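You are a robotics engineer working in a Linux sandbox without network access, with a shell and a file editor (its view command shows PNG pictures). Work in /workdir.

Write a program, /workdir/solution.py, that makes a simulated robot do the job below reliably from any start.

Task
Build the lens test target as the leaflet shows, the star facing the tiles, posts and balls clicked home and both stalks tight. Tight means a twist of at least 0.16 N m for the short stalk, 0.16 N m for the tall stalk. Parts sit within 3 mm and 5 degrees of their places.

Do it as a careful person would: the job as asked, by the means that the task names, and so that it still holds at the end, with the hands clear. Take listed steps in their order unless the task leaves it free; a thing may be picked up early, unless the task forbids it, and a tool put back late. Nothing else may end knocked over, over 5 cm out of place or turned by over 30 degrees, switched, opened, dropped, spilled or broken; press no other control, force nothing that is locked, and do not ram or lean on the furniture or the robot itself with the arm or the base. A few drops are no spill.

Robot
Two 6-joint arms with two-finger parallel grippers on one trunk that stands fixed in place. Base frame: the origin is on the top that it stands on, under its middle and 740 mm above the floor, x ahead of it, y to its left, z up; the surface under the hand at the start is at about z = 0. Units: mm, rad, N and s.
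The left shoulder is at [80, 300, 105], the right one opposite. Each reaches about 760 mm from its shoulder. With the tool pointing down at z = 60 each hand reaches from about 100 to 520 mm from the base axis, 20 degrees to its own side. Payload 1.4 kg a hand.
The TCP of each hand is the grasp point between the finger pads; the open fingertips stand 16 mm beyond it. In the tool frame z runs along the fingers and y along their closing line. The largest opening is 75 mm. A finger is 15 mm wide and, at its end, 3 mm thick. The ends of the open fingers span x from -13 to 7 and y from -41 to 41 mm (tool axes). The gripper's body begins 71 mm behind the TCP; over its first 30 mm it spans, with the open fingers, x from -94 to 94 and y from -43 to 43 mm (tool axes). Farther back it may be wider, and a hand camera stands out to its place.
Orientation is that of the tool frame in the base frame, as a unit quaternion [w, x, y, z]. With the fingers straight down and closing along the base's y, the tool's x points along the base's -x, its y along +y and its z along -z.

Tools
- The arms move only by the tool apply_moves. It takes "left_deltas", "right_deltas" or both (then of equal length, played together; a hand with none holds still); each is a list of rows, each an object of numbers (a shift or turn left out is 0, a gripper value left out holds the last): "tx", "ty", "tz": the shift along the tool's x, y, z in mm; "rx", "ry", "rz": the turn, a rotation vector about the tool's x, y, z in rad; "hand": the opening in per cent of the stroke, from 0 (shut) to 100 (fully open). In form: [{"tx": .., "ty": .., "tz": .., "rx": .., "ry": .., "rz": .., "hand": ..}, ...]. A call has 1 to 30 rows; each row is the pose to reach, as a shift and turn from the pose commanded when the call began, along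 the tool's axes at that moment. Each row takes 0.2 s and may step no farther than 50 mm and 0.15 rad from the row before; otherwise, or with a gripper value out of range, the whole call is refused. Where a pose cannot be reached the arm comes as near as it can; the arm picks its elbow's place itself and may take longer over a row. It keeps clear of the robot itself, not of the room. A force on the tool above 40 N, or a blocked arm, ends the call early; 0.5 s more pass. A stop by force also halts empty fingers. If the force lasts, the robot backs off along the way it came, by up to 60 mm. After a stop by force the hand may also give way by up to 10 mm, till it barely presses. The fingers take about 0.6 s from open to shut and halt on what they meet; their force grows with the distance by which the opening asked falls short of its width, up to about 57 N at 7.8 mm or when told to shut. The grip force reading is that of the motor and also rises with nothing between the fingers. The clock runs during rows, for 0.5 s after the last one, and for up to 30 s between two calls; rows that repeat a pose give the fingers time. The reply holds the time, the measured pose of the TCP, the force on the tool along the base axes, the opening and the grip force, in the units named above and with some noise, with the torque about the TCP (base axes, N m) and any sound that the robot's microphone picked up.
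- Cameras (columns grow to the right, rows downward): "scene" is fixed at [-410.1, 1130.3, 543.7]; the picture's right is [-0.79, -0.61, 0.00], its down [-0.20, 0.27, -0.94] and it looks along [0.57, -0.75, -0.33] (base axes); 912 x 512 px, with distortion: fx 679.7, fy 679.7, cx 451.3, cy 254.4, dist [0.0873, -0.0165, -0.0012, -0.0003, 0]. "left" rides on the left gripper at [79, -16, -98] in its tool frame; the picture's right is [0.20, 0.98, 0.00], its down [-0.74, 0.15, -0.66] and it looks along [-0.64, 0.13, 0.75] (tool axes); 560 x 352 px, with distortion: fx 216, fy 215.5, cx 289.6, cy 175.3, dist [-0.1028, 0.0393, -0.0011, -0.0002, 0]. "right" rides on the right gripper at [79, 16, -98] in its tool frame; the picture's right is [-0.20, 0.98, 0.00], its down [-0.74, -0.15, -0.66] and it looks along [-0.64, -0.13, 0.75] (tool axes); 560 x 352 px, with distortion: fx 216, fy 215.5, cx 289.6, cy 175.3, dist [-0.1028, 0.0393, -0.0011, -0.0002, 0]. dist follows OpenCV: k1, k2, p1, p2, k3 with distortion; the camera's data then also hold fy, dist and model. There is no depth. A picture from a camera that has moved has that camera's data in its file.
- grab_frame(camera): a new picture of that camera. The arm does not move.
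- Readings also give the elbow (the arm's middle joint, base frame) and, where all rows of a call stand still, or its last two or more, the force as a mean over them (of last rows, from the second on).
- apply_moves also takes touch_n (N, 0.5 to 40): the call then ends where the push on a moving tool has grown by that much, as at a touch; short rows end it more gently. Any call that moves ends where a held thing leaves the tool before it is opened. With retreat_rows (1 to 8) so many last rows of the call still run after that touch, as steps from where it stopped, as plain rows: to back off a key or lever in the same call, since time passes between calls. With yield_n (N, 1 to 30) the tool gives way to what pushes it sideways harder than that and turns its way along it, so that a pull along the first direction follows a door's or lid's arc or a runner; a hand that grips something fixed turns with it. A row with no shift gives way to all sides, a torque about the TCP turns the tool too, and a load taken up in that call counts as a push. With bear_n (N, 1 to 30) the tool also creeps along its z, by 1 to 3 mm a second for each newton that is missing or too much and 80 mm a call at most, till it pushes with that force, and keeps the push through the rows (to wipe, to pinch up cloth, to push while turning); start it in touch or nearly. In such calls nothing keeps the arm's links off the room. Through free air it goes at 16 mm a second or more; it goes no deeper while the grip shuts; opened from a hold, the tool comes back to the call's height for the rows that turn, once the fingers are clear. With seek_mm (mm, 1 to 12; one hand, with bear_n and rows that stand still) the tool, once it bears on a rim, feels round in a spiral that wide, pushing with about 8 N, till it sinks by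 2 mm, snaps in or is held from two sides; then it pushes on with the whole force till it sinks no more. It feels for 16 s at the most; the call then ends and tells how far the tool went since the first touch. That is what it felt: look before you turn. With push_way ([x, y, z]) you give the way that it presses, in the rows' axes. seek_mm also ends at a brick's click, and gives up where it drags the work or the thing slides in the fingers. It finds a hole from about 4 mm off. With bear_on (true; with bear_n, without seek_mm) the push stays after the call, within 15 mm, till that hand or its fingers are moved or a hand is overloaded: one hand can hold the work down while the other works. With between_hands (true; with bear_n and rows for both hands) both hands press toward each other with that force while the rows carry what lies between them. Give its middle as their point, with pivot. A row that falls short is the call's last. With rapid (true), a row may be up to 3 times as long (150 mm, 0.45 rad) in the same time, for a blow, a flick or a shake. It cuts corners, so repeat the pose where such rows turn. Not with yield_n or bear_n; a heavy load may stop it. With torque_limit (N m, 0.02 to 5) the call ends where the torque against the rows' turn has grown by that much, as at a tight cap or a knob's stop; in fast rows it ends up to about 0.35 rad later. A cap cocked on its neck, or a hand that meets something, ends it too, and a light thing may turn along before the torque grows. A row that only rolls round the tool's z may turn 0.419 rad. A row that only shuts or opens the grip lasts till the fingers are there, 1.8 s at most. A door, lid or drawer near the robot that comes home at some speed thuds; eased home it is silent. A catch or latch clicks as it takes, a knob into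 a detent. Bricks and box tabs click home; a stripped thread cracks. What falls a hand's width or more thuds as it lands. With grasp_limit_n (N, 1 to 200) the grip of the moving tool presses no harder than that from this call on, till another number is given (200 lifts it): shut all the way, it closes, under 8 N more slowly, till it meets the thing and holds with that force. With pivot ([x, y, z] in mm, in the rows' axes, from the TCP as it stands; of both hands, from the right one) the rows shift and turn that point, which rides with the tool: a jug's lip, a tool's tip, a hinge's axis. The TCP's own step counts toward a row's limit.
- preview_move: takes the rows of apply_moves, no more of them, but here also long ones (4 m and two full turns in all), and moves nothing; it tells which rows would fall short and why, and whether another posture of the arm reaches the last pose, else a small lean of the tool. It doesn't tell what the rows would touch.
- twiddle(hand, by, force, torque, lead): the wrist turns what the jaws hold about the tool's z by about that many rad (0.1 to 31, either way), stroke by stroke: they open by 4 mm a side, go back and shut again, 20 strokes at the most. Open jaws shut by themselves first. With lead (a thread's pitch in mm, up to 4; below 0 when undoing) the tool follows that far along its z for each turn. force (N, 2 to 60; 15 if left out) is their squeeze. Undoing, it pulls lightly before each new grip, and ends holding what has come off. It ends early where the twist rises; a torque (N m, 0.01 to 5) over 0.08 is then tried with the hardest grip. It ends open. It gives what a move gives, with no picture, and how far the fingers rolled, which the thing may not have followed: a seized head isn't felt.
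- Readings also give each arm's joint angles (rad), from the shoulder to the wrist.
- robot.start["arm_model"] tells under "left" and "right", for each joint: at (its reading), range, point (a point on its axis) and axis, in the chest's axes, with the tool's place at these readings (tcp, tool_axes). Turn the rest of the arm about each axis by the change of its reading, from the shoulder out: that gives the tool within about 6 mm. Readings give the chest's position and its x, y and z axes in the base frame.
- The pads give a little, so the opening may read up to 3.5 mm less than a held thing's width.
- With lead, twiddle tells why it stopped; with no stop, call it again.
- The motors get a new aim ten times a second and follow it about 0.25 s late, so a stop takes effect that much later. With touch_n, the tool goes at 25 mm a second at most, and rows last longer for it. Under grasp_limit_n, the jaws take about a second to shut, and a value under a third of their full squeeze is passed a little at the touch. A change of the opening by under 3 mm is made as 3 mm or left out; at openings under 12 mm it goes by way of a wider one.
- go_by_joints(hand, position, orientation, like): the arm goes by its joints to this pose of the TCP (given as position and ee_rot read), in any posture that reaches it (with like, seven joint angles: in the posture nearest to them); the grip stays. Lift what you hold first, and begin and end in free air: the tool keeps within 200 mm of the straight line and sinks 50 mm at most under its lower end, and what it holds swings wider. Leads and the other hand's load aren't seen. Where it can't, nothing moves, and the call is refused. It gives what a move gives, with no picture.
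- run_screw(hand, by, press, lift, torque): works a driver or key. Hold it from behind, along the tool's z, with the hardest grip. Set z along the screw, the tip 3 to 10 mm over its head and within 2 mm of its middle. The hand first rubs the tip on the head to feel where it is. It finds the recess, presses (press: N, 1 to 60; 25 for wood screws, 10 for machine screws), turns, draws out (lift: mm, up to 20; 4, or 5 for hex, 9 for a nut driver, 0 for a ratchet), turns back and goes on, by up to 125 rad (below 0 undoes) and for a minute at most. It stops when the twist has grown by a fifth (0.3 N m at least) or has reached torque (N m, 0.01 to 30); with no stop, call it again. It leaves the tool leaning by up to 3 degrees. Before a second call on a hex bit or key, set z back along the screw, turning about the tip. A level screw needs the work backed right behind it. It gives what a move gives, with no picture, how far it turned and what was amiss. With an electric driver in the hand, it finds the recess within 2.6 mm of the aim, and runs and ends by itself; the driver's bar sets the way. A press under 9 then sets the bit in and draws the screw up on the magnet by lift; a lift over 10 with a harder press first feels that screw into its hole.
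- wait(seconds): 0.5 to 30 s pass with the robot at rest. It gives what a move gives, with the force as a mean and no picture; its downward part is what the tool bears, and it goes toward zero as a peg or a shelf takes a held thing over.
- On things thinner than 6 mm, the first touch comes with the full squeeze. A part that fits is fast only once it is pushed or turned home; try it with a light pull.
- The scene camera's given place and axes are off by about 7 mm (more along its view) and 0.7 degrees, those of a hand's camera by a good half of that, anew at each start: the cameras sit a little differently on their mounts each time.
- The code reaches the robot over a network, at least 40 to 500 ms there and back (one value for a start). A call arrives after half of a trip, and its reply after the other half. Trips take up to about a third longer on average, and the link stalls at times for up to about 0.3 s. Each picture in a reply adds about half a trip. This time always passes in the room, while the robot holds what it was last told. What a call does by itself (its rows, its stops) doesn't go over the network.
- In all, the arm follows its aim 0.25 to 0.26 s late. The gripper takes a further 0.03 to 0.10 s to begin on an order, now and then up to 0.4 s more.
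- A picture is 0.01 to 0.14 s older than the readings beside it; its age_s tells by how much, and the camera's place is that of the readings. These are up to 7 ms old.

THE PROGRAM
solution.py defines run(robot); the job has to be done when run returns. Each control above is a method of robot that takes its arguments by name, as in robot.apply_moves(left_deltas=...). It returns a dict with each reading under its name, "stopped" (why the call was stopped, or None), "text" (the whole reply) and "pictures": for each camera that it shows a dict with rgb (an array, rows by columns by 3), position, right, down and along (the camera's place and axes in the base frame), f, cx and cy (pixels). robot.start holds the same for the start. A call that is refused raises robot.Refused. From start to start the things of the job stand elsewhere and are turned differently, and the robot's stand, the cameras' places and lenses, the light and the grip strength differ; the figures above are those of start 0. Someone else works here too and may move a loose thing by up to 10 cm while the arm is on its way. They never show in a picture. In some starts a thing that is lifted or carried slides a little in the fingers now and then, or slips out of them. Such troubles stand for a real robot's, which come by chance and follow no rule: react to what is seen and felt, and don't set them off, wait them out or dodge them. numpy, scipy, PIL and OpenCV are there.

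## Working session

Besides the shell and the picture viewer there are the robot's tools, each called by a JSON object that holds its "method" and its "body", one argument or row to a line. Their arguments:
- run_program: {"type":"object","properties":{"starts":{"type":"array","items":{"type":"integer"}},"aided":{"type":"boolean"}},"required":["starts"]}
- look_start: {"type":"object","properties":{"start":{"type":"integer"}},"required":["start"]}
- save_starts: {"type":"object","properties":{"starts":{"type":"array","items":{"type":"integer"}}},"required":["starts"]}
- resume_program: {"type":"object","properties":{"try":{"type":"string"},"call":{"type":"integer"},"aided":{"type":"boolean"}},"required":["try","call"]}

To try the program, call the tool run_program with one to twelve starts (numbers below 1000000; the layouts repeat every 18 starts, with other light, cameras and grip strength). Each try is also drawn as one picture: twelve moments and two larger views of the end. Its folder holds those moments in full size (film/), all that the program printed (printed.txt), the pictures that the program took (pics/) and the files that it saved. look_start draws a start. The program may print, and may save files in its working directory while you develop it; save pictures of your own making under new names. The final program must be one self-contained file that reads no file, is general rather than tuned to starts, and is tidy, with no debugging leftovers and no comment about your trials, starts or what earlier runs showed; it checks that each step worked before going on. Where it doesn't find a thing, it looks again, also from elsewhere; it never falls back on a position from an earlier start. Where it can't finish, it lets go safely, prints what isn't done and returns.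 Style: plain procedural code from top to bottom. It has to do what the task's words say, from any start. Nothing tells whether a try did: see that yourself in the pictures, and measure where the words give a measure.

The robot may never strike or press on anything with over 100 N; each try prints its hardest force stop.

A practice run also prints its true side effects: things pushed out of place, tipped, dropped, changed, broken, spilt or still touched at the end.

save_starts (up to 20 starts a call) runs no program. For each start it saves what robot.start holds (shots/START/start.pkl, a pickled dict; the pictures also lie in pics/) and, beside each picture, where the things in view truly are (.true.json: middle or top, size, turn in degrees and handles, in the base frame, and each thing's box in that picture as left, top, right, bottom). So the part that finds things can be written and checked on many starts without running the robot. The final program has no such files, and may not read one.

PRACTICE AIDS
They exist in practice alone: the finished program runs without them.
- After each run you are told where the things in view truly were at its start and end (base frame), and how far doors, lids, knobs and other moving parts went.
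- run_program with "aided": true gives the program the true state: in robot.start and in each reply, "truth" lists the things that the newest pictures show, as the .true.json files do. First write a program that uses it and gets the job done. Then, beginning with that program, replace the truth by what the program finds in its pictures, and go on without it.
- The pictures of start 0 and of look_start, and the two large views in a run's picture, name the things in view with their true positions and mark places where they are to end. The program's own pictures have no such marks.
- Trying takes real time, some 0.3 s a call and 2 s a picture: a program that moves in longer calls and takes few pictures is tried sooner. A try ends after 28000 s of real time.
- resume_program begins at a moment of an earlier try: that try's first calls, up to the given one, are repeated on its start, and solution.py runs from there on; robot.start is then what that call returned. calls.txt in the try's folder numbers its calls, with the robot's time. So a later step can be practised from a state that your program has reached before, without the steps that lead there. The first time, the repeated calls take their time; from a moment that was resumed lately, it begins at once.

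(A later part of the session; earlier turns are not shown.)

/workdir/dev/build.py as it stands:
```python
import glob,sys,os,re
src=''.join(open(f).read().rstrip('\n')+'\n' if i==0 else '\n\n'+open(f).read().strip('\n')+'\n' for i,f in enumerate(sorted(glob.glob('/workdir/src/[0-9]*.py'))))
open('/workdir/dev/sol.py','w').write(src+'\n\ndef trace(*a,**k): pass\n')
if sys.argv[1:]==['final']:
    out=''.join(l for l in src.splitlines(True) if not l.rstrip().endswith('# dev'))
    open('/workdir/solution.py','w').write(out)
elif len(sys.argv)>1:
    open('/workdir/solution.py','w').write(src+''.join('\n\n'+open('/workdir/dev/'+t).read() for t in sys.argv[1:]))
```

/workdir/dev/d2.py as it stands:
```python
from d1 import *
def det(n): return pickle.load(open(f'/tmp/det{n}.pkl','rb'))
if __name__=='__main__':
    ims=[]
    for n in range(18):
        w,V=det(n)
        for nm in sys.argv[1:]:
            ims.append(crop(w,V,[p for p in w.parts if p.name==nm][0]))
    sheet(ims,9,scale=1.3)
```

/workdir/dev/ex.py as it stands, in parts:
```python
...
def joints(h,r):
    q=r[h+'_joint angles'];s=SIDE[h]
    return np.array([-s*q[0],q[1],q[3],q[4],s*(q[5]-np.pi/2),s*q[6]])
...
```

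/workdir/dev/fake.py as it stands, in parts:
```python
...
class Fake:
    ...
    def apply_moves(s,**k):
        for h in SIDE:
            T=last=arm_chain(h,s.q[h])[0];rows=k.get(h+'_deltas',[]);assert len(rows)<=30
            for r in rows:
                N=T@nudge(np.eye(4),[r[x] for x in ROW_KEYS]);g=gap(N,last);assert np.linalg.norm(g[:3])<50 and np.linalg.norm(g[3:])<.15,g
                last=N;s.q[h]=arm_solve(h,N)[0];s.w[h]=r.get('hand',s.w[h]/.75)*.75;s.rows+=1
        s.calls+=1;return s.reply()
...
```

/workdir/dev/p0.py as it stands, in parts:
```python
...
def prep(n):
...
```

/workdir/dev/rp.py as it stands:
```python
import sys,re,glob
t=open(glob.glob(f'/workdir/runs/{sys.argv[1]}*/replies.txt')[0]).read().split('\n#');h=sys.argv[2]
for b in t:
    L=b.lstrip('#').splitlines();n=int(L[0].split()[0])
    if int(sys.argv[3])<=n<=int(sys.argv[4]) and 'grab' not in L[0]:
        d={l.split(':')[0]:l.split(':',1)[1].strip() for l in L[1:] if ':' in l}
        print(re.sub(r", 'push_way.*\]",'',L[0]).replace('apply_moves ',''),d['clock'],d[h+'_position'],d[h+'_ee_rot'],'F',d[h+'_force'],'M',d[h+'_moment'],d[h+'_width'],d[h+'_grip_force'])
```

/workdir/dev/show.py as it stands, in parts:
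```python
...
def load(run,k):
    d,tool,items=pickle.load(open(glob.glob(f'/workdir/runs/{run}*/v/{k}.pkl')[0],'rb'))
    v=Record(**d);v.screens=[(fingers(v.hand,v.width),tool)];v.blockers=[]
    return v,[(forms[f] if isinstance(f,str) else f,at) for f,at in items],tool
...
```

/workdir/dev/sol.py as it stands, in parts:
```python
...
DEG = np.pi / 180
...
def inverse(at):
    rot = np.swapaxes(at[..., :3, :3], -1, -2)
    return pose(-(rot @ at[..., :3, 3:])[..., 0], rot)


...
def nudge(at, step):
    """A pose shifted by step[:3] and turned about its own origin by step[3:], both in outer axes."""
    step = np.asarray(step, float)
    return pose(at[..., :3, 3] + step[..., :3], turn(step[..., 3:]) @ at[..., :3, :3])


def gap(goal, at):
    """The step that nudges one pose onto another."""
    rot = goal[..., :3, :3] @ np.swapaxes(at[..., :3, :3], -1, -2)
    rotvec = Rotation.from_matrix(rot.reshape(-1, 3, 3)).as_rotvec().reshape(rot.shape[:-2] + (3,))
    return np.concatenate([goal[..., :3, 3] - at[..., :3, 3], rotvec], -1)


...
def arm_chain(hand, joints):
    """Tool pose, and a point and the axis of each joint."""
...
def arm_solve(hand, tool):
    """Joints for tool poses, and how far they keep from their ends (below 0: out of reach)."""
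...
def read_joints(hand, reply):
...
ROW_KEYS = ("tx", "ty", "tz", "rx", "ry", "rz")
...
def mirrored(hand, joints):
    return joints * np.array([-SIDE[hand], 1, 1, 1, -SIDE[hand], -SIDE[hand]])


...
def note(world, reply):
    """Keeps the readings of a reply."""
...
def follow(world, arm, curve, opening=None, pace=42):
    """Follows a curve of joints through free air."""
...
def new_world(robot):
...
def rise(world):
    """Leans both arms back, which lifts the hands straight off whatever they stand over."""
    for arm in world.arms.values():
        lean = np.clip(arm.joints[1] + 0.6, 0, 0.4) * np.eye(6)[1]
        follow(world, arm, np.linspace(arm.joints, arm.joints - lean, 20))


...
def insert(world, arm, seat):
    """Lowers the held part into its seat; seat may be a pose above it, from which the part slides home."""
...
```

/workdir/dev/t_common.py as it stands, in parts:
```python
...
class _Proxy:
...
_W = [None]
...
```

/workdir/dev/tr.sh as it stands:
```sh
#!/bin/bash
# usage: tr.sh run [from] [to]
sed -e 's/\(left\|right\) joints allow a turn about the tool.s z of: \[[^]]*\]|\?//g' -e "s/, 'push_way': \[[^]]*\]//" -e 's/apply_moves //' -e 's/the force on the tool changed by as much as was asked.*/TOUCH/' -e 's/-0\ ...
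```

```bash
cd /workdir/dev; ./tr.sh 012_start5; python3 rp.py 012_start5 right 75 130
```

```text
76    > wait {'seconds': 0.5} F [2.5 0.4 -0.3] w 27.40 
76 grip 1.18 [-3.1 0 90.6] [0.9 0 -0.5]
78 spot right post 0.27 0.74 [-1.5 -2.1 -1.3 0 0.4 -0.8] <v1>
79   settle [0.3 3.4 0.6] [0.5 -0.2 0.5]
80   settle [-0.8 0.5 -0.4] [0.2 -0.1 0.4]
81    > {'touch_n': 12} F [-3.2 -3.3 -1.0] w 35.60 
81   settle [0.3 1.8 0.3] [-0.1 -0.1 0]
82   settle [0.2 -0.7 0.4] [0.1 -0.1 -0.3]
84 base 0.76 34 [4.8 -2.0 -1.1 0.1 -0.2 0.2] <v2>
84 push [0, 0, -10] [0.0 4.5 4.0 1.6 0.5 0.1] [53.1 -9.8 9.2 0 0.1 -0.1]
86 base 0.11 66 [1.4 -0.4 -0.5 0 0.1 0.1] <v3>
88 base 0.72 34 [4.9 -1.6 -1.3 0.1 -0.1 0.3] <v4>
88 push [0, 0, -20] [0.0 8.9 8.0 3.2 1.0 0.1] [104.9 -23.8 12.2 0 0.3 -0.2]
89    > {} F [-3.4 -0.7 0.8] w 19.60 stops so far: 1, the hardest at 48 N|stopped in row 4 (right hand): the force on the tool passed its limit at 48 N (the readings are from after the stop); the comm
90 base 0.33 56 [-0.2 0.5 -1.4 -0.3 -0.1 0.2] <v5>
91    > {} F [1.2 0.7 -1.1] w 19.60 heard: pop|stops so far: 1, the hardest at 48 N
92 base 00 0 [0.0 0 0 0 0 0] <v6>
92 push [0, 0, -28] [0.0 12.5 11.2 4.5 1.3 0.2] [144.9 -37.6 10.0 0 0.4 -0.2]
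93    > {} F [-1.9 -2.2 20.7] w 19.30 stops so far: 1, the hardest at 48 N
94 base 09 55 [0.0 -1.0 -0.6 0 0.1 0] <v7>
95    > {} F [-0.5 -0.9 -3.5] w 19.30 stops so far: 1, the hardest at 48 N
96 base 00 0 [0.0 0 0 0 0 0] <v8>
96 push [6, 0, -15] [-1.5 6.4 4.5 1.3 0.2 0.1] [58.4 -22.8 18.5 0.1 0.1 -0.1]
97    > {} F [-3.1 -3.8 -0.7] w 19.30 stops so far: 1, the hardest at 48 N
98 base 00 0 [0.0 0 0 0 0 0] <v9>
99    > {} F [0.3 -0.8 -2.3] w 19.30 stops so far: 1, the hardest at 48 N
100 base 00 0 [0.0 0 0 0 0 0] <v10>
100 push [-6, 0, -15] [1.5 7.0 7.5 3.5 1.3 0.1] [99.9 -10.9 3.2 0 0.3 -0.2]
101    > {} F [0.0 0.3 4.5] w 19.30 stops so far: 1, the hardest at 48 N
102 base 0.46 60 [-2.9 -2.1 -0.6 -0.3 0.2 -0.2] <v11>
103    > {} F [-0.2 0.8 -3.1] w 19.30 stops so far: 1, the hardest at 48 N
104 base 00 0 [0.0 0 0 0 0 0] <v12>
104 push [0, 6, -15] [2.4 6.4 4.7 1.4 1.9 -0.6] [81.2 21.5 0.9 -0.1 0.2 0]
105    > {} F [-2.5 -2.1 -0.6] w 19.30 stops so far: 1, the hardest at 48 N
106 base 0.31 68 [-0.3 0.9 0.3 0 0.1 0] <v13>
107    > {} F [0.6 0.5 -2.8] w 19.30 stops so far: 1, the hardest at 48 N
108 base 00 0 [0.0 0 0 0 0 0] <v14>
108 push [0, -6, -15] [-2.4 7.0 7.3 3.4 -0.5 0.8] [76.2 -54.2 17.1 0.2 0.2 -0.2]
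109    > {} F [-1.2 -0.2 1.2] w 19.30 stops so far: 1, the hardest at 48 N
110 base 00 0 [0.0 0 0 0 0 0] <v15>
111    > {} F [2.3 1.1 -0.1] w 19.30 stops so far: 1, the hardest at 48 N
112 base 00 0 [0.0 0 0 0 0 0] <v16>
113    > {} F [-0.1 1.3 -1.9] w 27.40 stops so far: 1, the hardest at 48 N
114    > {} F [2.7 3.6 1.0] w 27.40 stops so far: 1, the hardest at 48 N
76 wait {'seconds': 0.5} (0.4s real) 180.9 [445.1, -48.6, 142.1] [0.287, 0.011, 0.958, 0.023] F [2.5, 0.4, -0.3] M [0.0, -0.04, 0.03] 27.4 0.0
77 {} (0.8s real) 183.7 [418.9, -49.9, 147.6] [0.509, 0.019, 0.86, 0.025] F [1.1, 1.4, 1.9] M [-0.06, 0.1, 0.05] 35.6 0.0
79 {} (0.4s real) 185.3 [434.9, -56.0, 137.0] [0.505, 0.026, 0.863, 0.01] F [-3.9, -4.5, -1.7] M [-0.06, 0.05, -0.04] 35.6 0.0
80 {} (0.3s real) 186.2 [435.2, -52.0, 138.1] [0.506, 0.024, 0.862, 0.013] F [-1.9, -2.6, -1.1] M [-0.03, -0.02, -0.01] 35.6 0.1
81 {'touch_n': 12} (0.8s real) 187.9 [455.8, -54.7, 125.6] [0.506, 0.025, 0.862, 0.016] F [-3.2, -3.3, -1.0] M [-0.03, 0.0, -0.07] 35.6 0.0
82 {} (0.3s real) 188.9 [455.0, -51.0, 125.6] [0.507, 0.02, 0.862, 0.017] F [-2.0, -1.9, -0.2] M [-0.01, 0.03, 0.05] 35.6 0.1
83 {} (0.7s real) 190.0 [455.4, -51.2, 125.8] [0.507, 0.021, 0.861, 0.017] F [-0.3, -1.3, -0.6] M [-0.01, 0.0, -0.01] 19.3 56.8
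85 {} (1.5s real) 192.1 [456.3, -52.0, 113.6] [0.515, 0.016, 0.857, 0.003] F [-21.6, -9.9, 30.5] M [0.39, 0.14, 0.33] 19.6 56.8
87 {} (1.7s real) 194.2 [456.6, -51.2, 125.3] [0.509, 0.021, 0.86, 0.013] F [-4.6, -4.4, 0.1] M [0.09, -0.43, -0.1] 19.3 57.4
89 {} (1.6s real) 196.2 [460.0, -52.2, 115.6] [0.53, 0.025, 0.848, 0.002] F [-3.4, -0.7, 0.8] M [0.39, -0.73, 0.39] 19.6 58.0
91 {} (1.8s real) 198.3 [463.5, -48.2, 209.6] [0.612, 0.071, 0.786, 0.052] F [1.2, 0.7, -1.1] M [-0.04, 0.09, 0.07] 19.6 57.1
93 {} (1.3s real) 200.3 [474.8, -50.4, 117.6] [0.552, 0.032, 0.833, 0.004] F [-1.9, -2.2, 20.7] M [-0.34, 0.41, 0.07] 19.3 56.8
95 {} (1.7s real) 202.4 [466.1, -48.3, 209.1] [0.614, 0.076, 0.784, 0.051] F [-0.5, -0.9, -3.5] M [0.02, 0.01, 0.02] 19.3 56.5
97 {} (1.0s real) 204.4 [471.3, -61.4, 152.3] [0.566, 0.056, 0.823, 0.005] F [-3.1, -3.8, -0.7] M [0.03, -0.1, -0.03] 19.3 57.0
99 {} (1.0s real) 206.4 [466.4, -50.0, 210.5] [0.611, 0.074, 0.786, 0.05] F [0.3, -0.8, -2.3] M [0.02, 0.01, 0.02] 19.3 57.1
101 {} (1.2s real) 208.5 [448.1, -41.1, 118.5] [0.518, -0.001, 0.855, 0.022] F [0.0, 0.3, 4.5] M [-0.02, 0.19, 0.05] 19.3 57.4
103 {} (1.2s real) 210.5 [466.3, -50.0, 210.3] [0.612, 0.073, 0.786, 0.051] F [-0.2, 0.8, -3.1] M [0.0, 0.02, 0.07] 19.3 57.2
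105 {} (1.0s real) 212.6 [451.0, -14.5, 139.6] [0.532, 0.02, 0.841, 0.093] F [-2.5, -2.1, -0.6] M [0.03, -0.08, -0.05] 19.3 57.1
107 {} (0.9s real) 214.7 [465.5, -48.3, 209.2] [0.611, 0.074, 0.786, 0.051] F [0.6, 0.5, -2.8] M [0.04, 0.01, 0.05] 19.3 57.0
109 {} (1.1s real) 216.7 [462.5, -87.3, 130.8] [0.541, 0.034, 0.838, -0.064] F [-1.2, -0.2, 1.2] M [0.09, 0.0, 0.03] 19.3 56.9
111 {} (1.0s real) 218.7 [464.7, -51.5, 211.9] [0.615, 0.074, 0.784, 0.045] F [2.3, 1.1, -0.1] M [-0.05, 0.03, -0.01] 19.3 57.6
113 {} (0.7s real) 220.1 [465.4, -51.7, 212.3] [0.615, 0.076, 0.783, 0.047] F [-0.1, 1.3, -1.9] M [-0.11, 0.09, -0.05] 27.4 0.0
114 {} (0.8s real) 221.4 [439.1, -48.1, 223.2] [0.62, 0.078, 0.779, 0.056] F [2.7, 3.6, 1.0] M [-0.01, -0.01, 0.07] 27.4 0.0
```

View /workdir/runs/012_start5/film.png

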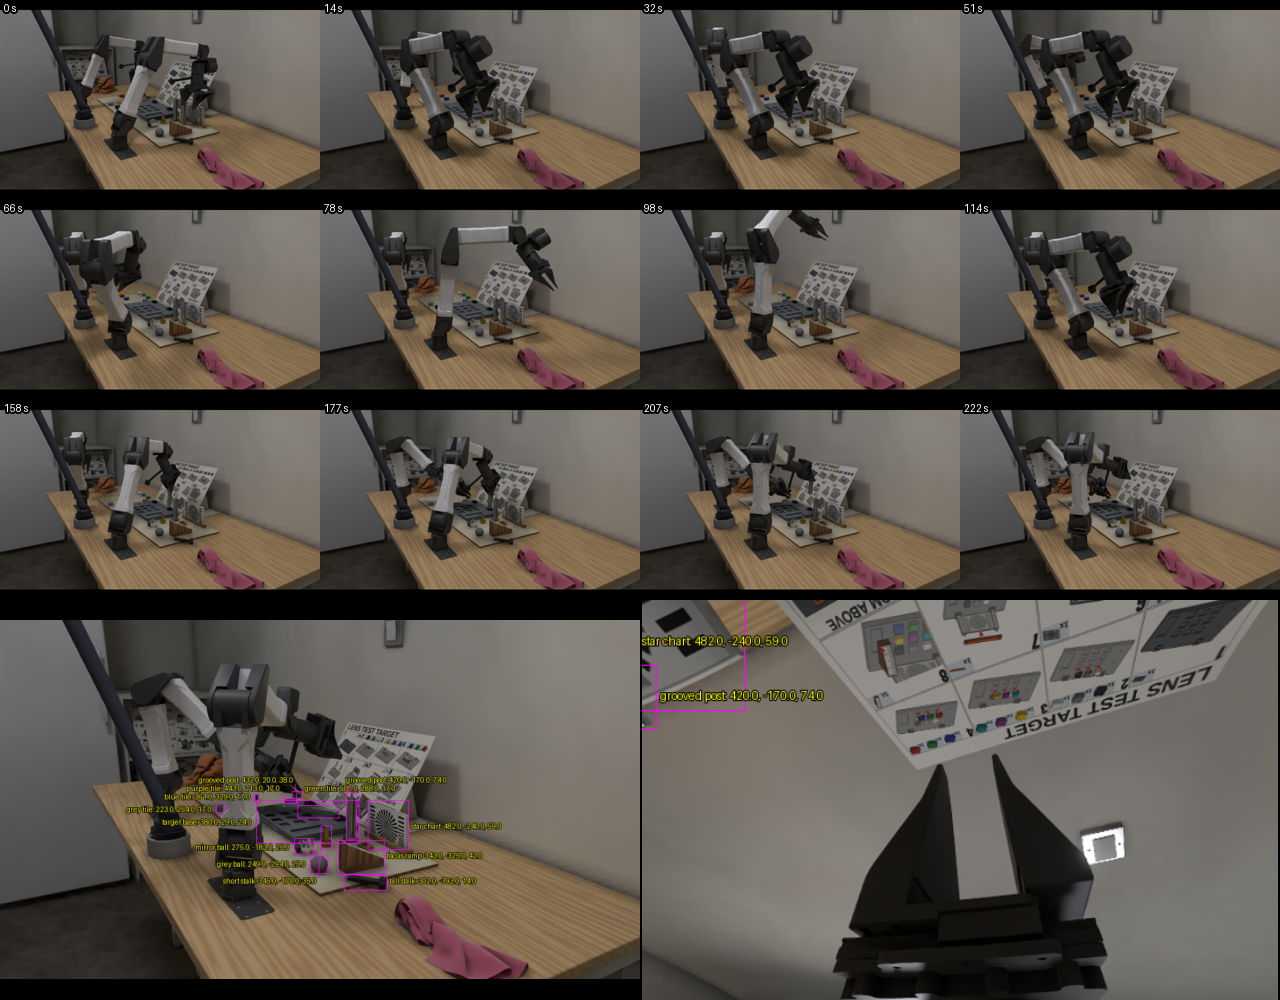

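```bash
cd /workdir/dev; export OMP_NUM_THREADS=1; cat > kp0.py <<'E'
import pickle,sys
from sol import *
np.set_printoptions(precision=2,suppress=True,linewidth=200)
def calls(run):
    f=open(f'/workdir/runs/{run}/calls.pkl','rb');out=[]
    while True:
        try: out.append(pickle.load(f))
        except EOFError: return out
if __name__=='__main__':
  h='right';cmd=None;D=[]
  for n,k,kw,r in calls('012_start5'):
    if k=='grab_frame': continue
    q=read_joints(h,r);tool,pts,ax=arm_chain(h,q)
    if cmd is None or r['stopped']: cmd=tool.copy();seg=n
    elif h+'_deltas' in kw:
        d=kw[h+'_deltas'][-1];cmd=cmd@nudge(np.eye(4),[d[x] for x in ROW_KEYS])
    qc=arm_solve(h,cmd)[0]
    F=np.array(r[h+'_force']);M=np.array(r[h+'_moment'])
    tau=(np.cross(tool[:3,3]-pts,F)*ax).sum(1)/1000+ax@M
    print(n,(qc-q)*1000,tau)
    D.append((seg,qc-q,tau))
  for seg in set(d[0] for d in D):
    X=np.array([d[1] for d in D if d[0]==seg]);Y=np.array([d[2] for d in D if d[0]==seg])
    if len(X)>3: print(seg,[np.polyfit(X[:,j],Y[:,j],1)[0].round(1) for j in range(6)],[np.corrcoef(X[:,j],Y[:,j])[0,1].round(2) for j in range(6)])
E
python3 kp0.py
```

```text
76 [0. 0. 0. 0. 0. 0.] [-0.44  0.18 -0.39 -0.52 -0.16  0.01]
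77 [-4.22 10.74 -9.96  2.79 -1.3   7.57] [ 0.28 -0.59 -1.03 -0.46  0.1   0.01]
79 [ -1.4   12.04 -11.18  -6.07   5.89   8.25] [-0.78  0.6   2.11  1.31 -0.42  0.24]
80 [ -1.96   7.17  -2.78 -11.2    9.06  10.85] [-0.51  0.37  1.17  0.69 -0.26  0.14]
81 [ 2.88 12.46 -9.73 -9.18  3.78 10.14] [-0.59  0.36  1.51  0.92 -0.37  0.14]
82 [ 0.6  10.   -7.45 -8.7   2.38  6.17] [-0.2   0.06  0.77  0.51 -0.13  0.12]
83 [  2.51  10.02  -6.06 -10.15  -0.55   7.23] [-0.45  0.25  0.5   0.28 -0.17  0.06]
85 [-7.73 43.93  6.24 98.61 80.77 -9.54] [  1.76 -13.76  -6.34  -1.18  -1.56   0.24]
87 [ 0.79  4.17 -4.42 -3.83  9.23  2.03] [-0.7  -0.55  1.1   0.64 -0.66  0.07]
89 [-0.  0.  0. -0.  0.  0.] [ 0.95 -1.19 -0.38 -0.47  0.2  -0.16]
91 [  1.92  -2.08   3.12 -71.84 -39.99  16.82] [0.05 0.72 0.35 0.15 0.2  0.03]
93 [  4.44  23.92  13.57 158.55  57.32 -42.85] [-0.37 -8.93 -6.93 -2.45 -1.17  0.41]
95 [  4.32 -11.26   7.3  -63.34 -33.48  20.56] [-0.22  1.46  1.65  0.74  0.01  0.05]
97 [  4.69   0.79   1.62 -39.82 -31.3   -2.49] [-0.85 -0.01  1.22  0.68 -0.53  0.14]
99 [  9.18  -7.72  14.66 -80.29 -40.35  17.62] [-0.38  0.99  1.03  0.45 -0.03  0.04]
101 [  1.19   1.52   0.04 -36.13 -23.42  -0.08] [ 0.17 -1.82 -1.67 -0.59 -0.06  0.01]
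103 [  9.28  -6.22   9.23 -71.71 -42.33  12.66] [0.45 1.44 1.28 0.54 0.31 0.01]
105 [  3.46   1.37  -8.   -35.19 -25.08   6.04] [-0.16  0.08  0.91  0.5  -0.2   0.05]
107 [  4.44 -10.02  11.88 -76.13 -36.6   22.5 ] [ 0.1   1.31  1.06  0.41  0.22 -0.03]
109 [  0.89   7.33  -0.81 -43.43 -34.13   6.27] [ 0.2  -0.59 -0.27 -0.08 -0.02 -0.05]
111 [  4.34  -0.77   5.67 -70.57 -26.38   7.64] [-0.14  0.36 -0.28 -0.18  0.11 -0.01]
113 [  5.94  -1.64   7.11 -69.89 -26.12  12.73] [0.5  1.07 0.83 0.4  0.22 0.05]
114 [ 11.16  -2.79   9.16 -43.07 -37.79  10.73] [ 0.75  0.11 -1.08 -0.64  0.54 -0.14]
89 [np.float64(2.1), np.float64(-282.4), np.float64(-76.0), np.float64(-12.0), np.float64(-12.2), np.float64(-5.8)] [np.float64(0.01), np.float64(-0.92), np.float64(-0.22), np.float64(-0.87), np.float64(-0.75), np.float64(-0.7)]
76 [np.float64(-195.5), np.float64(-346.0), np.float64(-351.5), np.float64(-16.6), np.float64(-17.5), np.float64(-2.6)] [np.float64(-0.83), np.float64(-0.94), np.float64(-0.77), np.float64(-0.73), np.float64(-0.94), np.float64(-0.19)]
```

```bash
cd /workdir/dev; grep -A1 -h "stopped in row" /workdir/runs/012_start5/replies.txt | head; grep -h "allow a turn" /workdir/runs/012_start5/replies.txt | head -3; cat /workdir/runs/*/replies.txt | grep -v "^#\|^clock\|^left_\|^right_\|^chest\|allow a turn" | sed 's/[0-9.]\+/N/g' | sort | uniq -c | sort -rn | head -30 | cut -c1-500
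```

```text
stopped in row 4 (right hand): the force on the tool passed its limit at 48 N (the readings are from after the stop); the commanded pose is now the measured one
#90 grab_frame {'camera': 'right'} (0.8s real)
right joints allow a turn about the tool's z of: [1.571, -2.618]
right joints allow a turn about the tool's z of: [1.571, -2.618]
right joints allow a turn about the tool's z of: [1.571, -2.618]
    166 taken
     14 stops so far: N, the hardest at N N
      5 stopped in row N (left hand): the force on the tool changed by as much as was asked; the commanded pose now lies on the row's line, as far along as the tool got
      4 heard: snap
      2 the left tool went since the first touch: [N, -N, N]
      1 the left tool went since the first touch: [N, N, N]
      1 the left tool went since the first touch: [N, -N, -N]
      1 stopped in row N (right hand): the force on the tool passed its limit at N N (the readings are from after the stop); the commanded pose is now the measured one
      1 stopped in row N (left hand): it sank and bears again, or is held from two sides; the commanded pose is now the measured one
      1 heard: pop
```

```bash
cd /workdir/dev; export OMP_NUM_THREADS=1; ls /tmp/det*.pkl | wc -l; cat p0.py | head -30; python3 - <<'E'
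import pickle,sys
sys.path.insert(0,'.')
from sol import *
np.set_printoptions(precision=2,suppress=True,linewidth=200)
import p0
A=[]
for n in range(18):
    w=p0.prep(n)
    for a in w.arms.values(): A.append(np.r_[a.fault[18:25]/DEG, np.sqrt(np.diag(a.doubt))[18:25]/DEG])
A=np.array(A);print(A.mean(0),A.std(0),sep='\n');print(A[:12,:7])
E
```

```text
18
from d2 import *
def pit(g): return round(np.arccos(-g[2,2].clip(-1,1))/DEG)
def prep(n):
    w,V=det(n)
    for old,new in zip(w.parts,new_parts()):
        at=old.at;old.__dict__.update(vars(new));old.at=at
    for a in w.arms.values(): a.joints=mirrored(a.name,PARKED)
    for p in w.parts:
        if p.name in HOLDER_PLACES: p.at=pose(np.r_[p.at[:2,3],MAT_TOP],w.base[:3,:3])
        elif p.at is not None: p.at=settled(w,p,p.at)
    return w
if __name__=='__main__':
  for n in map(int,sys.argv[1:]):
    w=prep(n);out=[];t=time.time()
    for p in w.parts:
        if p.at is None: continue
        try:
            t1=time.time();pl=plan_for(w,p);t1=time.time()-t1
            (pl.cost>2 or pl.spot is not None) and out.append('%s:%s%.1f/%d%s%s'%(p.name[:2]+p.kind[:1],pl.arm.name[0].upper(),pl.cost,pit(inverse(pl.grasp)),'*' if pl.spot is not None else '>%d'%pit(p.grips.at[pl.second]) if pl.meeting is not None else '','(%ds)'%t1 if t1>6 else ''))
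        except Failed as e: out.append(p.name+' FAIL')
        p.at=w.base@p.seat
    print(n,'%ds'%(time.time()-t),w.base[:2,3].round(),' '.join(out),flush=True)
[ 0.    0.07  0.07  0.15  0.36  0.   -0.05  0.01  0.03  0.12  0.33  0.39  0.01  0.05]
[0.   0.04 0.04 0.22 0.38 0.   0.05 0.   0.01 0.   0.07 0.08 0.   0.01]
[[ 0.    0.08  0.11  0.35  0.82  0.   -0.1 ]
 [ 0.    0.08  0.05 -0.08 -0.07  0.    0.05]
 [ 0.    0.08  0.13  0.4   1.06  0.   -0.13]
 [ 0.    0.07  0.04  0.11  0.6   0.   -0.02]
 [ 0.   -0.    0.03 -0.29  0.03 -0.    0.  ]
 [ 0.    0.07  0.1   0.19  0.7   0.   -0.02]
 [ 0.    0.06  0.1   0.18  0.52  0.   -0.09]
 [ 0.    0.05  0.08  0.1   0.25  0.    0.  ]
 [ 0.    0.04  0.07 -0.09  0.36  0.    0.04]
 [ 0.    0.05  0.01  0.47  0.39  0.    0.03]
 [ 0.    0.07  0.08  0.2   0.07 -0.   -0.07]
 [ 0.    0.09  0.06  0.45  0.63  0.   -0.02]]
```

```bash
cd /workdir/dev; cat > t_fric.py <<'E'
def run(robot):
    robot=_Proxy(robot)
    world=_W[0]=new_world(robot);rise(world)
    rng=np.random.default_rng(0)
    for hand,arm in world.arms.items():
        follow(world,arm,np.linspace(arm.joints,mirrored(hand,np.array([-0.2,0.1,1.5,0.9,0.2,0.3])),50))
    aim={h:a.joints.copy() for h,a in world.arms.items()};home={h:a.copy() for h,a in aim.items()}
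    L=open('fr.pkl','wb')
    size=np.array([3,3,3,6,6,6])*1e-3
    for k in range(220):
        kw={};n=1 if k<150 else 3
        for h in aim:
            if k<60: new=home[h]+size*0.7*(abs((k+7.5)%30-15)-7.5)
            else: new=aim[h]+size*rng.normal(size=6)*(1 if k%2 else 2)-0.1*(aim[h]-home[h])
            rel=inverse(arm_chain(h,aim[h])[0])@arm_chain(h,np.linspace(aim[h],new,n+1)[1:])[0]
            kw[h+'_deltas']=[dict(zip(ROW_KEYS,s.tolist())) for s in gap(rel,np.eye(4))];aim[h]=new
        if k%20==19: kw={h+'_deltas':[dict(tx=0.)]*3 for h in aim};aim=old
        old=dict(aim)
        note(world,robot.apply_moves(**kw))
        _pk.dump({h:(aim[h],world.arms[h].joints,world.arms[h].force) for h in aim},L);L.flush()
E
python3 build.py t_common.py t_fric.py
```

```text
(no output)
```

{"method": "run_program", "body": {
  "starts": [0,1]
}}

```text
start 0: the program ran to its end; ended at 211 s after 224 calls; force stops 0; side effects: none; picture: runs/013_start0/film.png
truly, at the start (base frame, mm): target base middle [380.0, 130.0, 24.0], turned -90.0 degrees; white tile middle [458.0, 528.0, 17.0], turned 34.0 degrees; grey tile middle [237.0, 502.0, 17.0], turned 172.0 degrees; black tile middle [396.0, 419.0, 17.0], turned 46.0 degrees; teal tile middle [342.0, 393.0, 17.0], turned -1.0 degrees; purple tile middle [479.0, 346.0, 17.0], turned 67.0 degrees; yellow tile middle [182.0, 414.0, 13.0], turned 172.0 degrees; red tile middle [507.0, 429.0, 17.0], turned -47.0 degrees; green tile middle [395.0, 366.0, 17.0], turned 35.0 degrees; blue tile middle [240.0, 277.0, 17.0], turned -86.0 degrees; star chart middle [482.0, -140.0, 59.0], turned -90.0 degrees; orange rail middle [209.0, 82.0, 14.0], turned 92.0 degrees; focus ramp middle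 [387.0, -313.0, 40.0], turned -5.0 degrees; grooved post middle [420.0, -70.0, 74.0], turned -90.0 degrees; grooved post middle [420.0, -135.0, 74.0], turned -90.0 degrees; mirror ball middle [81.0, -147.0, 17.0], turned -100.0 degrees
truly, at the end (base frame, mm): target base middle [380.0, 130.0, 24.0], turned -90.0 degrees; white tile middle [458.0, 528.0, 17.0], turned 34.0 degrees; grey tile middle [237.0, 502.0, 17.0], turned 172.0 degrees; black tile middle [396.0, 419.0, 17.0], turned 46.0 degrees; teal tile middle [342.0, 393.0, 17.0], turned -1.0 degrees; purple tile middle [479.0, 346.0, 17.0], turned 67.0 degrees; yellow tile middle [182.0, 414.0, 13.0], turned 172.0 degrees; red tile middle [507.0, 429.0, 17.0], turned -47.0 degrees; green tile middle [395.0, 366.0, 17.0], turned 35.0 degrees; blue tile middle [240.0, 277.0, 17.0], turned -86.0 degrees; star chart middle [482.0, -140.0, 59.0], turned -90.0 degrees; orange rail middle [209.0, 82.0, 14.0], turned 92.0 degrees; focus ramp middle [387.0, -313.0, 40.0], turned -5.0 degrees; grooved post middle [420.0, -70.0, 74.0], turned -90.0 degrees; grooved post middle [420.0, -135.0, 74.0], turned -90.0 degrees; mirror ball middle [81.0, -147.0, 17.0], turned -100.0 degrees

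start 1: the program ran to its end; ended at 237 s after 224 calls; force stops 0; side effects: none; picture: runs/013_start1/film.png
truly, at the start (base frame, mm): target base middle [380.0, -20.0, 24.0], turned -90.0 degrees; white tile middle [421.0, 333.0, 17.0], turned 170.0 degrees; grey tile middle [229.0, 356.0, 17.0], turned 113.0 degrees; black tile middle [525.0, 250.0, 14.0], turned 174.0 degrees; teal tile middle [261.0, 168.0, 17.0], turned -76.0 degrees; purple tile middle [486.0, 181.0, 17.0], turned 60.0 degrees; yellow tile middle [265.0, 224.0, 17.0], turned -94.0 degrees; red tile middle [354.0, 236.0, 17.0], turned -151.0 degrees; green tile middle [201.0, 152.0, 17.0], turned 133.0 degrees; blue tile middle [438.0, 406.0, 15.0], turned 47.0 degrees; star chart middle [482.0, -290.0, 59.0], turned -90.0 degrees; orange rail middle [219.0, -100.0, 14.0], turned -88.0 degrees; focus ramp middle [341.0, -393.0, 42.0], turned 104.0 degrees; grooved post middle [420.0, -220.0, 74.0], turned -90.0 degrees; grooved post middle [420.0, -286.0, 74.0], turned -87.0 degrees; short stalk middle [345.0, -220.0, 35.0], turned -90.0 degrees
truly, at the end (base frame, mm): target base middle [380.0, -20.0, 24.0], turned -90.0 degrees; white tile middle [421.0, 333.0, 17.0], turned 170.0 degrees; grey tile middle [229.0, 356.0, 17.0], turned 113.0 degrees; black tile middle [525.0, 250.0, 14.0], turned 174.0 degrees; teal tile middle [261.0, 168.0, 17.0], turned -76.0 degrees; purple tile middle [486.0, 181.0, 17.0], turned 60.0 degrees; yellow tile middle [265.0, 224.0, 17.0], turned -94.0 degrees; red tile middle [354.0, 236.0, 17.0], turned -151.0 degrees; green tile middle [201.0, 152.0, 17.0], turned 133.0 degrees; blue tile middle [438.0, 406.0,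 15.0], turned 47.0 degrees; star chart middle [482.0, -290.0, 59.0], turned -90.0 degrees; orange rail middle [219.0, -100.0, 14.0], turned -88.0 degrees; focus ramp middle [341.0, -393.0, 42.0], turned 104.0 degrees; grooved post middle [420.0, -220.0, 74.0], turned -90.0 degrees; grooved post middle [420.0, -285.0, 74.0], turned -87.0 degrees; short stalk middle [345.0, -220.0, 35.0], turned -90.0 degrees
```

```bash
cd /workdir/dev; export OMP_NUM_THREADS=1; cat > fr0.py <<'E'
import pickle,sys
from sol import *
np.set_printoptions(precision=1,suppress=True,linewidth=220)
def fr(run):
    f=open(f'/workdir/runs/{run}/fr.pkl','rb');out=[]
    while True:
        try: out.append(pickle.load(f))
        except EOFError: return out
if __name__=='__main__':
  im=np.full((1000,1500,3),255,np.uint8)
  D=fr('013_start0')
  for j in range(6):
    a=np.array([d['right'][0][j] for d in D]);q=np.array([d['right'][1][j] for d in D]);m=a[0];s=4000 if j<3 else 2000
    for y,c in ((a,(0,0,0)),(q,(0,0,255))):
        pts=np.c_[np.arange(len(y))*6.8,83+j*166-(y-m)*s].astype(np.int32);cv2.polylines(im,[pts],False,c,1,cv2.LINE_AA)
  cv2.imwrite('/tmp/a.png',im)
E
python3 fr0.py
```

```text
(no output)
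```

View /tmp/a.png

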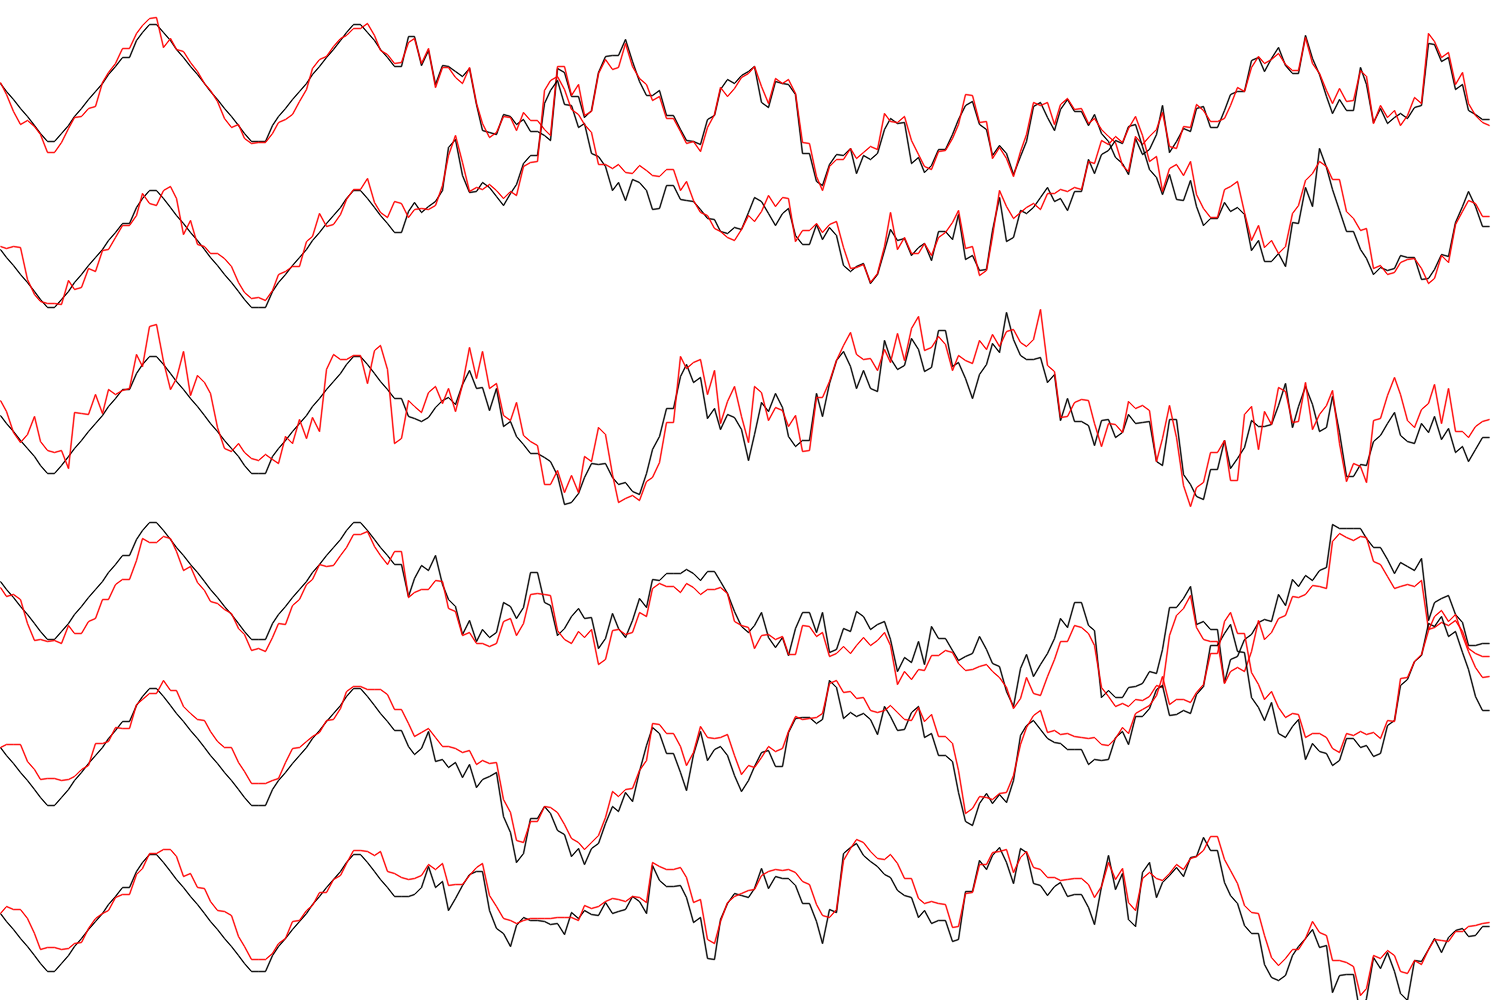

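```bash
cd /workdir/dev; export OMP_NUM_THREADS=1; cat > fr1.py <<'E'
from fr0 import *
for run in ('013_start0','013_start1'):
  D=fr(run)
  for h in ('right','left'):
    a=np.array([d[h][0] for d in D]);q=np.array([d[h][1] for d in D])
    e=gap(arm_chain(h,q)[0],arm_chain(h,a)[0]);e[:,3:]*=1000
    print(run,h,'cart std ramp',e[:60].std(0),'rand1',e[60:150].std(0),'rand3',e[150:].std(0),'joint',((q-a)*1000).std(0))
    dq=np.diff(q,axis=0)*1000;da=np.diff(a,axis=0)*1000;err=((a-q)*1000);err-=err.mean(0)
    hold=[k-1 for k in range(19,220,20)]
    print('  hold moves',np.abs(dq[hold]).mean(0))
    for j in range(6):
        X=np.c_[da[:,j],err[:-1,j],np.sign(da[:,j]),np.r_[0,da[:-1,j]],np.r_[0,err[:-2,j]]];c=np.linalg.lstsq(X,dq[:,j],rcond=None)[0]
        print('   ',j,np.round(c,2).tolist(),(dq[:,j]-X@c).std().round(2))
D=fr('013_start0');h='right'
a=np.array([d[h][0] for d in D]);q=np.array([d[h][1] for d in D]);e=gap(arm_chain(h,q)[0],arm_chain(h,a)[0])
for k in range(0,32): print(k,(a[k]-a[0])*1000,(q[k]-a[k])*1000,e[k,:3],D[k][h][2])
E
python3 fr1.py
```

```text
013_start0 right cart std ramp [0.7 0.8 1.2 2.4 4.2 7. ] rand1 [0.9 0.7 1.  4.4 4.3 4.3] rand3 [0.8 0.8 0.8 4.4 3.7 5.1] joint [1.7 2.7 4.4 4.7 4.9 5. ]
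  hold moves [0.2 0.5 1.1 0.7 0.2 0.6]
    0 [0.9, 0.66, 0.06, -0.01, -0.11] 1.5
    1 [0.77, 0.6, -0.28, 0.03, 0.0] 2.27
    2 [0.8, 0.63, 0.36, -0.1, 0.07] 4.03
    3 [0.76, 0.59, -1.0, 0.04, 0.01] 3.29
    4 [0.72, 0.61, -0.88, -0.07, -0.07] 2.56
    5 [0.67, 0.62, -0.87, -0.08, -0.06] 2.31
013_start0 left cart std ramp [0.8 0.5 1.2 2.6 6.3 6.2] rand1 [0.9 0.7 1.  3.8 4.4 4. ] rand3 [0.9 0.7 0.9 3.7 4.6 3.4] joint [1.7 3.1 4.1 5.1 4.  4.3]
  hold moves [0.4 0.4 0.7 0.5 0.2 0.3]
    0 [0.91, 0.8, -0.02, 0.01, -0.15] 1.58
    1 [0.88, 0.56, -1.0, -0.01, -0.05] 2.27
    2 [1.07, 0.71, -0.14, 0.07, -0.07] 3.91
    3 [0.79, 0.64, -1.46, -0.04, 0.03] 3.3
    4 [0.81, 0.64, -0.98, 0.01, -0.03] 2.77
    5 [0.83, 0.65, -1.48, -0.04, -0.17] 2.36
013_start1 right cart std ramp [0.8 0.8 1.2 2.4 4.2 5.5] rand1 [1.  0.8 0.9 3.8 4.1 3.3] rand3 [0.9 0.8 0.8 3.7 4.  3.8] joint [2.1 2.9 4.5 4.9 4.  4. ]
  hold moves [0.5 0.7 1.1 1.2 0.6 0.5]
    0 [0.89, 0.62, -0.1, -0.0, -0.08] 1.86
    1 [0.64, 0.71, 0.38, -0.1, -0.13] 2.29
    2 [0.87, 0.85, -0.09, 0.03, -0.16] 4.36
    3 [0.68, 0.71, -0.8, 0.0, -0.05] 3.44
    4 [0.81, 0.73, -0.89, -0.09, 0.05] 2.69
    5 [0.79, 0.65, -1.09, -0.02, -0.07] 2.39
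013_start1 left cart std ramp [1.  1.1 1.2 1.5 6.9 6.5] rand1 [0.9 0.9 1.  4.3 4.5 3.8] rand3 [0.8 0.8 0.9 4.3 3.7 3.4] joint [2.4 3.4 4.5 5.3 4.7 4.1]
  hold moves [0.4 0.6 1.1 1.2 1.  0.3]
    0 [0.99, 0.43, -0.33, 0.07, -0.07] 1.81
    1 [0.77, 0.5, -0.71, 0.08, -0.1] 2.38
    2 [1.05, 0.71, 0.15, -0.06, -0.17] 4.02
    3 [0.88, 0.65, -2.0, -0.03, -0.1] 3.4
    4 [0.74, 0.65, -1.07, -0.07, -0.17] 2.4
    5 [0.8, 0.65, -1.0, -0.07, -0.13] 2.2
0 [0. 0. 0. 0. 0. 0.] [ 0.1  0.7  3.7 -3.4 -0.1 -0.1] [ 0.2 -0.  -1.2] [ 2.  -1.1  2.5]
1 [-2.1 -2.1 -2.1 -4.2 -4.2 -4.2] [-0.7  2.3  3.  -3.6  5.3  7.7] [ 0.6  0.2 -1.4] [ 2.2 -0.3  0.5]
2 [-4.2 -4.2 -4.2 -8.4 -8.4 -8.4] [-3.   4.8 -0.1  1.5  9.8 10.2] [ 0.3 -0.1 -1.8] [-1.7  0.6 -1.7]
3 [ -6.3  -6.3  -6.3 -12.6 -12.6 -12.6] [-4.   6.8 -0.5  3.2 14.  14.4] [ 0.2  0.1 -2.6] [-1.1  0.4 -1.2]
4 [ -8.4  -8.4  -8.4 -16.8 -16.8 -16.8] [-0.9  0.7  3.5 -4.4  9.6 13.8] [ 0.7  0.5 -0.9] [ 4.4 -0.7  3. ]
5 [-10.5 -10.5 -10.5 -21.  -21.  -21. ] [-0.4 -1.  10.1 -9.   9.6 10.8] [ 0.5  0.9 -2.1] [ 3.8 -0.9  3.4]
6 [-12.6 -12.6 -12.6 -25.2 -25.2 -25.2] [-0.3 -0.5  6.  -4.   8.8  7. ] [ 0.1  1.  -1.4] [ 6.4 -1.4  3.3]
7 [-14.7 -14.7 -14.7 -29.4 -29.4 -29.4] [-2.7  1.1  5.7 -0.6 13.9 12.3] [-0.4  0.8 -2.2] [-0.9  0.1 -1.4]
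8 [-14.7 -14.7 -14.7 -29.4 -29.4 -29.4] [-2.7  1.2  5.2 -0.2 13.9 12.3] [-0.4  0.8 -2.1] [ 0.3  0.4 -0.8]
9 [-12.6 -12.6 -12.6 -25.2 -25.2 -25.2] [-2.2 -1.4  3.7 -5.8  8.7  6.9] [0.6 0.1 0. ] [-1.7  0.2 -2. ]
10 [-10.5 -10.5 -10.5 -21.  -21.  -21. ] [-0.9  2.6 -3.  -1.4  4.9  3.1] [1.1 0.1 0.3] [ 3.  -0.5  1.9]
11 [ -8.4  -8.4  -8.4 -16.8 -16.8 -16.8] [-0.2 -1.7  9.1 -9.7  2.2  1.3] [ 0.5  0.1 -1.5] [-3.1  0.1 -4. ]
12 [ -6.3  -6.3  -6.3 -12.6 -12.6 -12.6] [ -2.1  -3.3   6.6 -13.9   1.5  -2.2] [ 1.4 -0.8  0.5] [-1.   0.6  0.3]
13 [-4.2 -4.2 -4.2 -8.4 -8.4 -8.4] [ -2.2  -0.6   4.4 -11.7  -0.7   0.5] [ 1.6 -1.4 -0. ] [ 0.5 -0.9  1.5]
14 [-2.1 -2.1 -2.1 -4.2 -4.2 -4.2] [ -3.8  -3.6   7.2 -14.7   6.    1.6] [ 1.5 -0.9  0.6] [ 3.9 -1.1  1.8]
15 [0. 0. 0. 0. 0. 0.] [ 0.1 -0.3  0.4 -9.2  1.9 -0.1] [1.9 0.  1. ] [-4.4 -0.3 -3.2]
16 [2.1 2.1 2.1 4.2 4.2 4.2] [  0.6  -2.3   4.4 -13.3  -1.4  -3.1] [ 1.9 -0.3  0.7] [-0.4 -0.1  1. ]
17 [4.2 4.2 4.2 8.4 8.4 8.4] [  0.6  -1.2   1.  -10.4   1.3  -0.4] [2.  0.1 1.2] [-1.8  0.3  0.5]
18 [ 6.3  6.3  6.3 12.6 12.6 12.6] [  2.4  -0.4  -0.1 -11.7  -3.4  -3.3] [2.5 0.  1.4] [-1.3  0.4  0.3]
19 [ 6.3  6.3  6.3 12.6 12.6 12.6] [  2.4  -0.5   0.4 -12.1  -3.4  -3.3] [2.5 0.  1.3] [-1.  -0.3 -0.4]
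20 [10.5 10.5 10.5 21.  21.  21. ] [  2.   -2.1   4.7 -10.6   0.3  -1.6] [1.4 0.7 0.2] [ 5.2 -1.   3.1]
21 [12.6 12.6 12.6 25.2 25.2 25.2] [ 1.7  1.3 -0.5 -3.8 -1.2 -2.8] [1.1 0.4 0.1] [ 3.2 -0.7  2.7]
22 [14.7 14.7 14.7 29.4 29.4 29.4] [ 1.5 -3.3  7.3 -9.9 -2.5  0.4] [ 0.7  0.1 -0.4] [ 2.4 -1.   2.2]
23 [14.7 14.7 14.7 29.4 29.4 29.4] [  1.8  -3.7   7.8 -10.   -2.6   0.2] [ 0.6  0.2 -0.4] [ 2.6 -1.1  1.9]
24 [12.6 12.6 12.6 25.2 25.2 25.2] [-3.8  2.1  0.9 -2.9  8.1  6.7] [ 0.7 -0.6 -0.6] [-5.2  3.6 -4.1]
25 [10.5 10.5 10.5 21.  21.  21. ] [ 0.6  5.  -4.1  0.4  7.1 10.6] [ 1.3  0.8 -0.4] [-4.2  0.3 -2.8]
26 [ 8.4  8.4  8.4 16.8 16.8 16.8] [ 0.   4.3  0.8 -2.3 11.7 11.4] [ 1.1  1.3 -1.5] [ 3.8 -0.6  2.7]
27 [ 6.3  6.3  6.3 12.6 12.6 12.6] [ 1.6 -2.6  9.5 -7.3  7.9  5.6] [ 0.   1.7 -1.4] [3.3 0.1 2.4]
28 [4.2 4.2 4.2 8.4 8.4 8.4] [ 0.8  2.8  0.7 -1.2  8.2 11.4] [ 0.7  1.1 -1.1] [-0.9 -0.7 -0.8]
29 [2.1 2.1 2.1 4.2 4.2 4.2] [ 0.8 -1.   7.8 -5.   9.5  8.7] [-0.   1.5 -1.7] [ 4.6 -0.7  2.3]
30 [0. 0. 0. 0. 0. 0.] [-0.2  0.6  8.2 -4.8 13.1 12.2] [ 0.1  1.6 -2.4] [ 0.9 -0.9  0.1]
31 [-2.1 -2.1 -2.1 -4.2 -4.2 -4.2] [ 0.2  1.1  7.6 -6.1 11.7  9.9] [ 0.5  1.6 -2.2] [-0.3  1.  -2.6]
```

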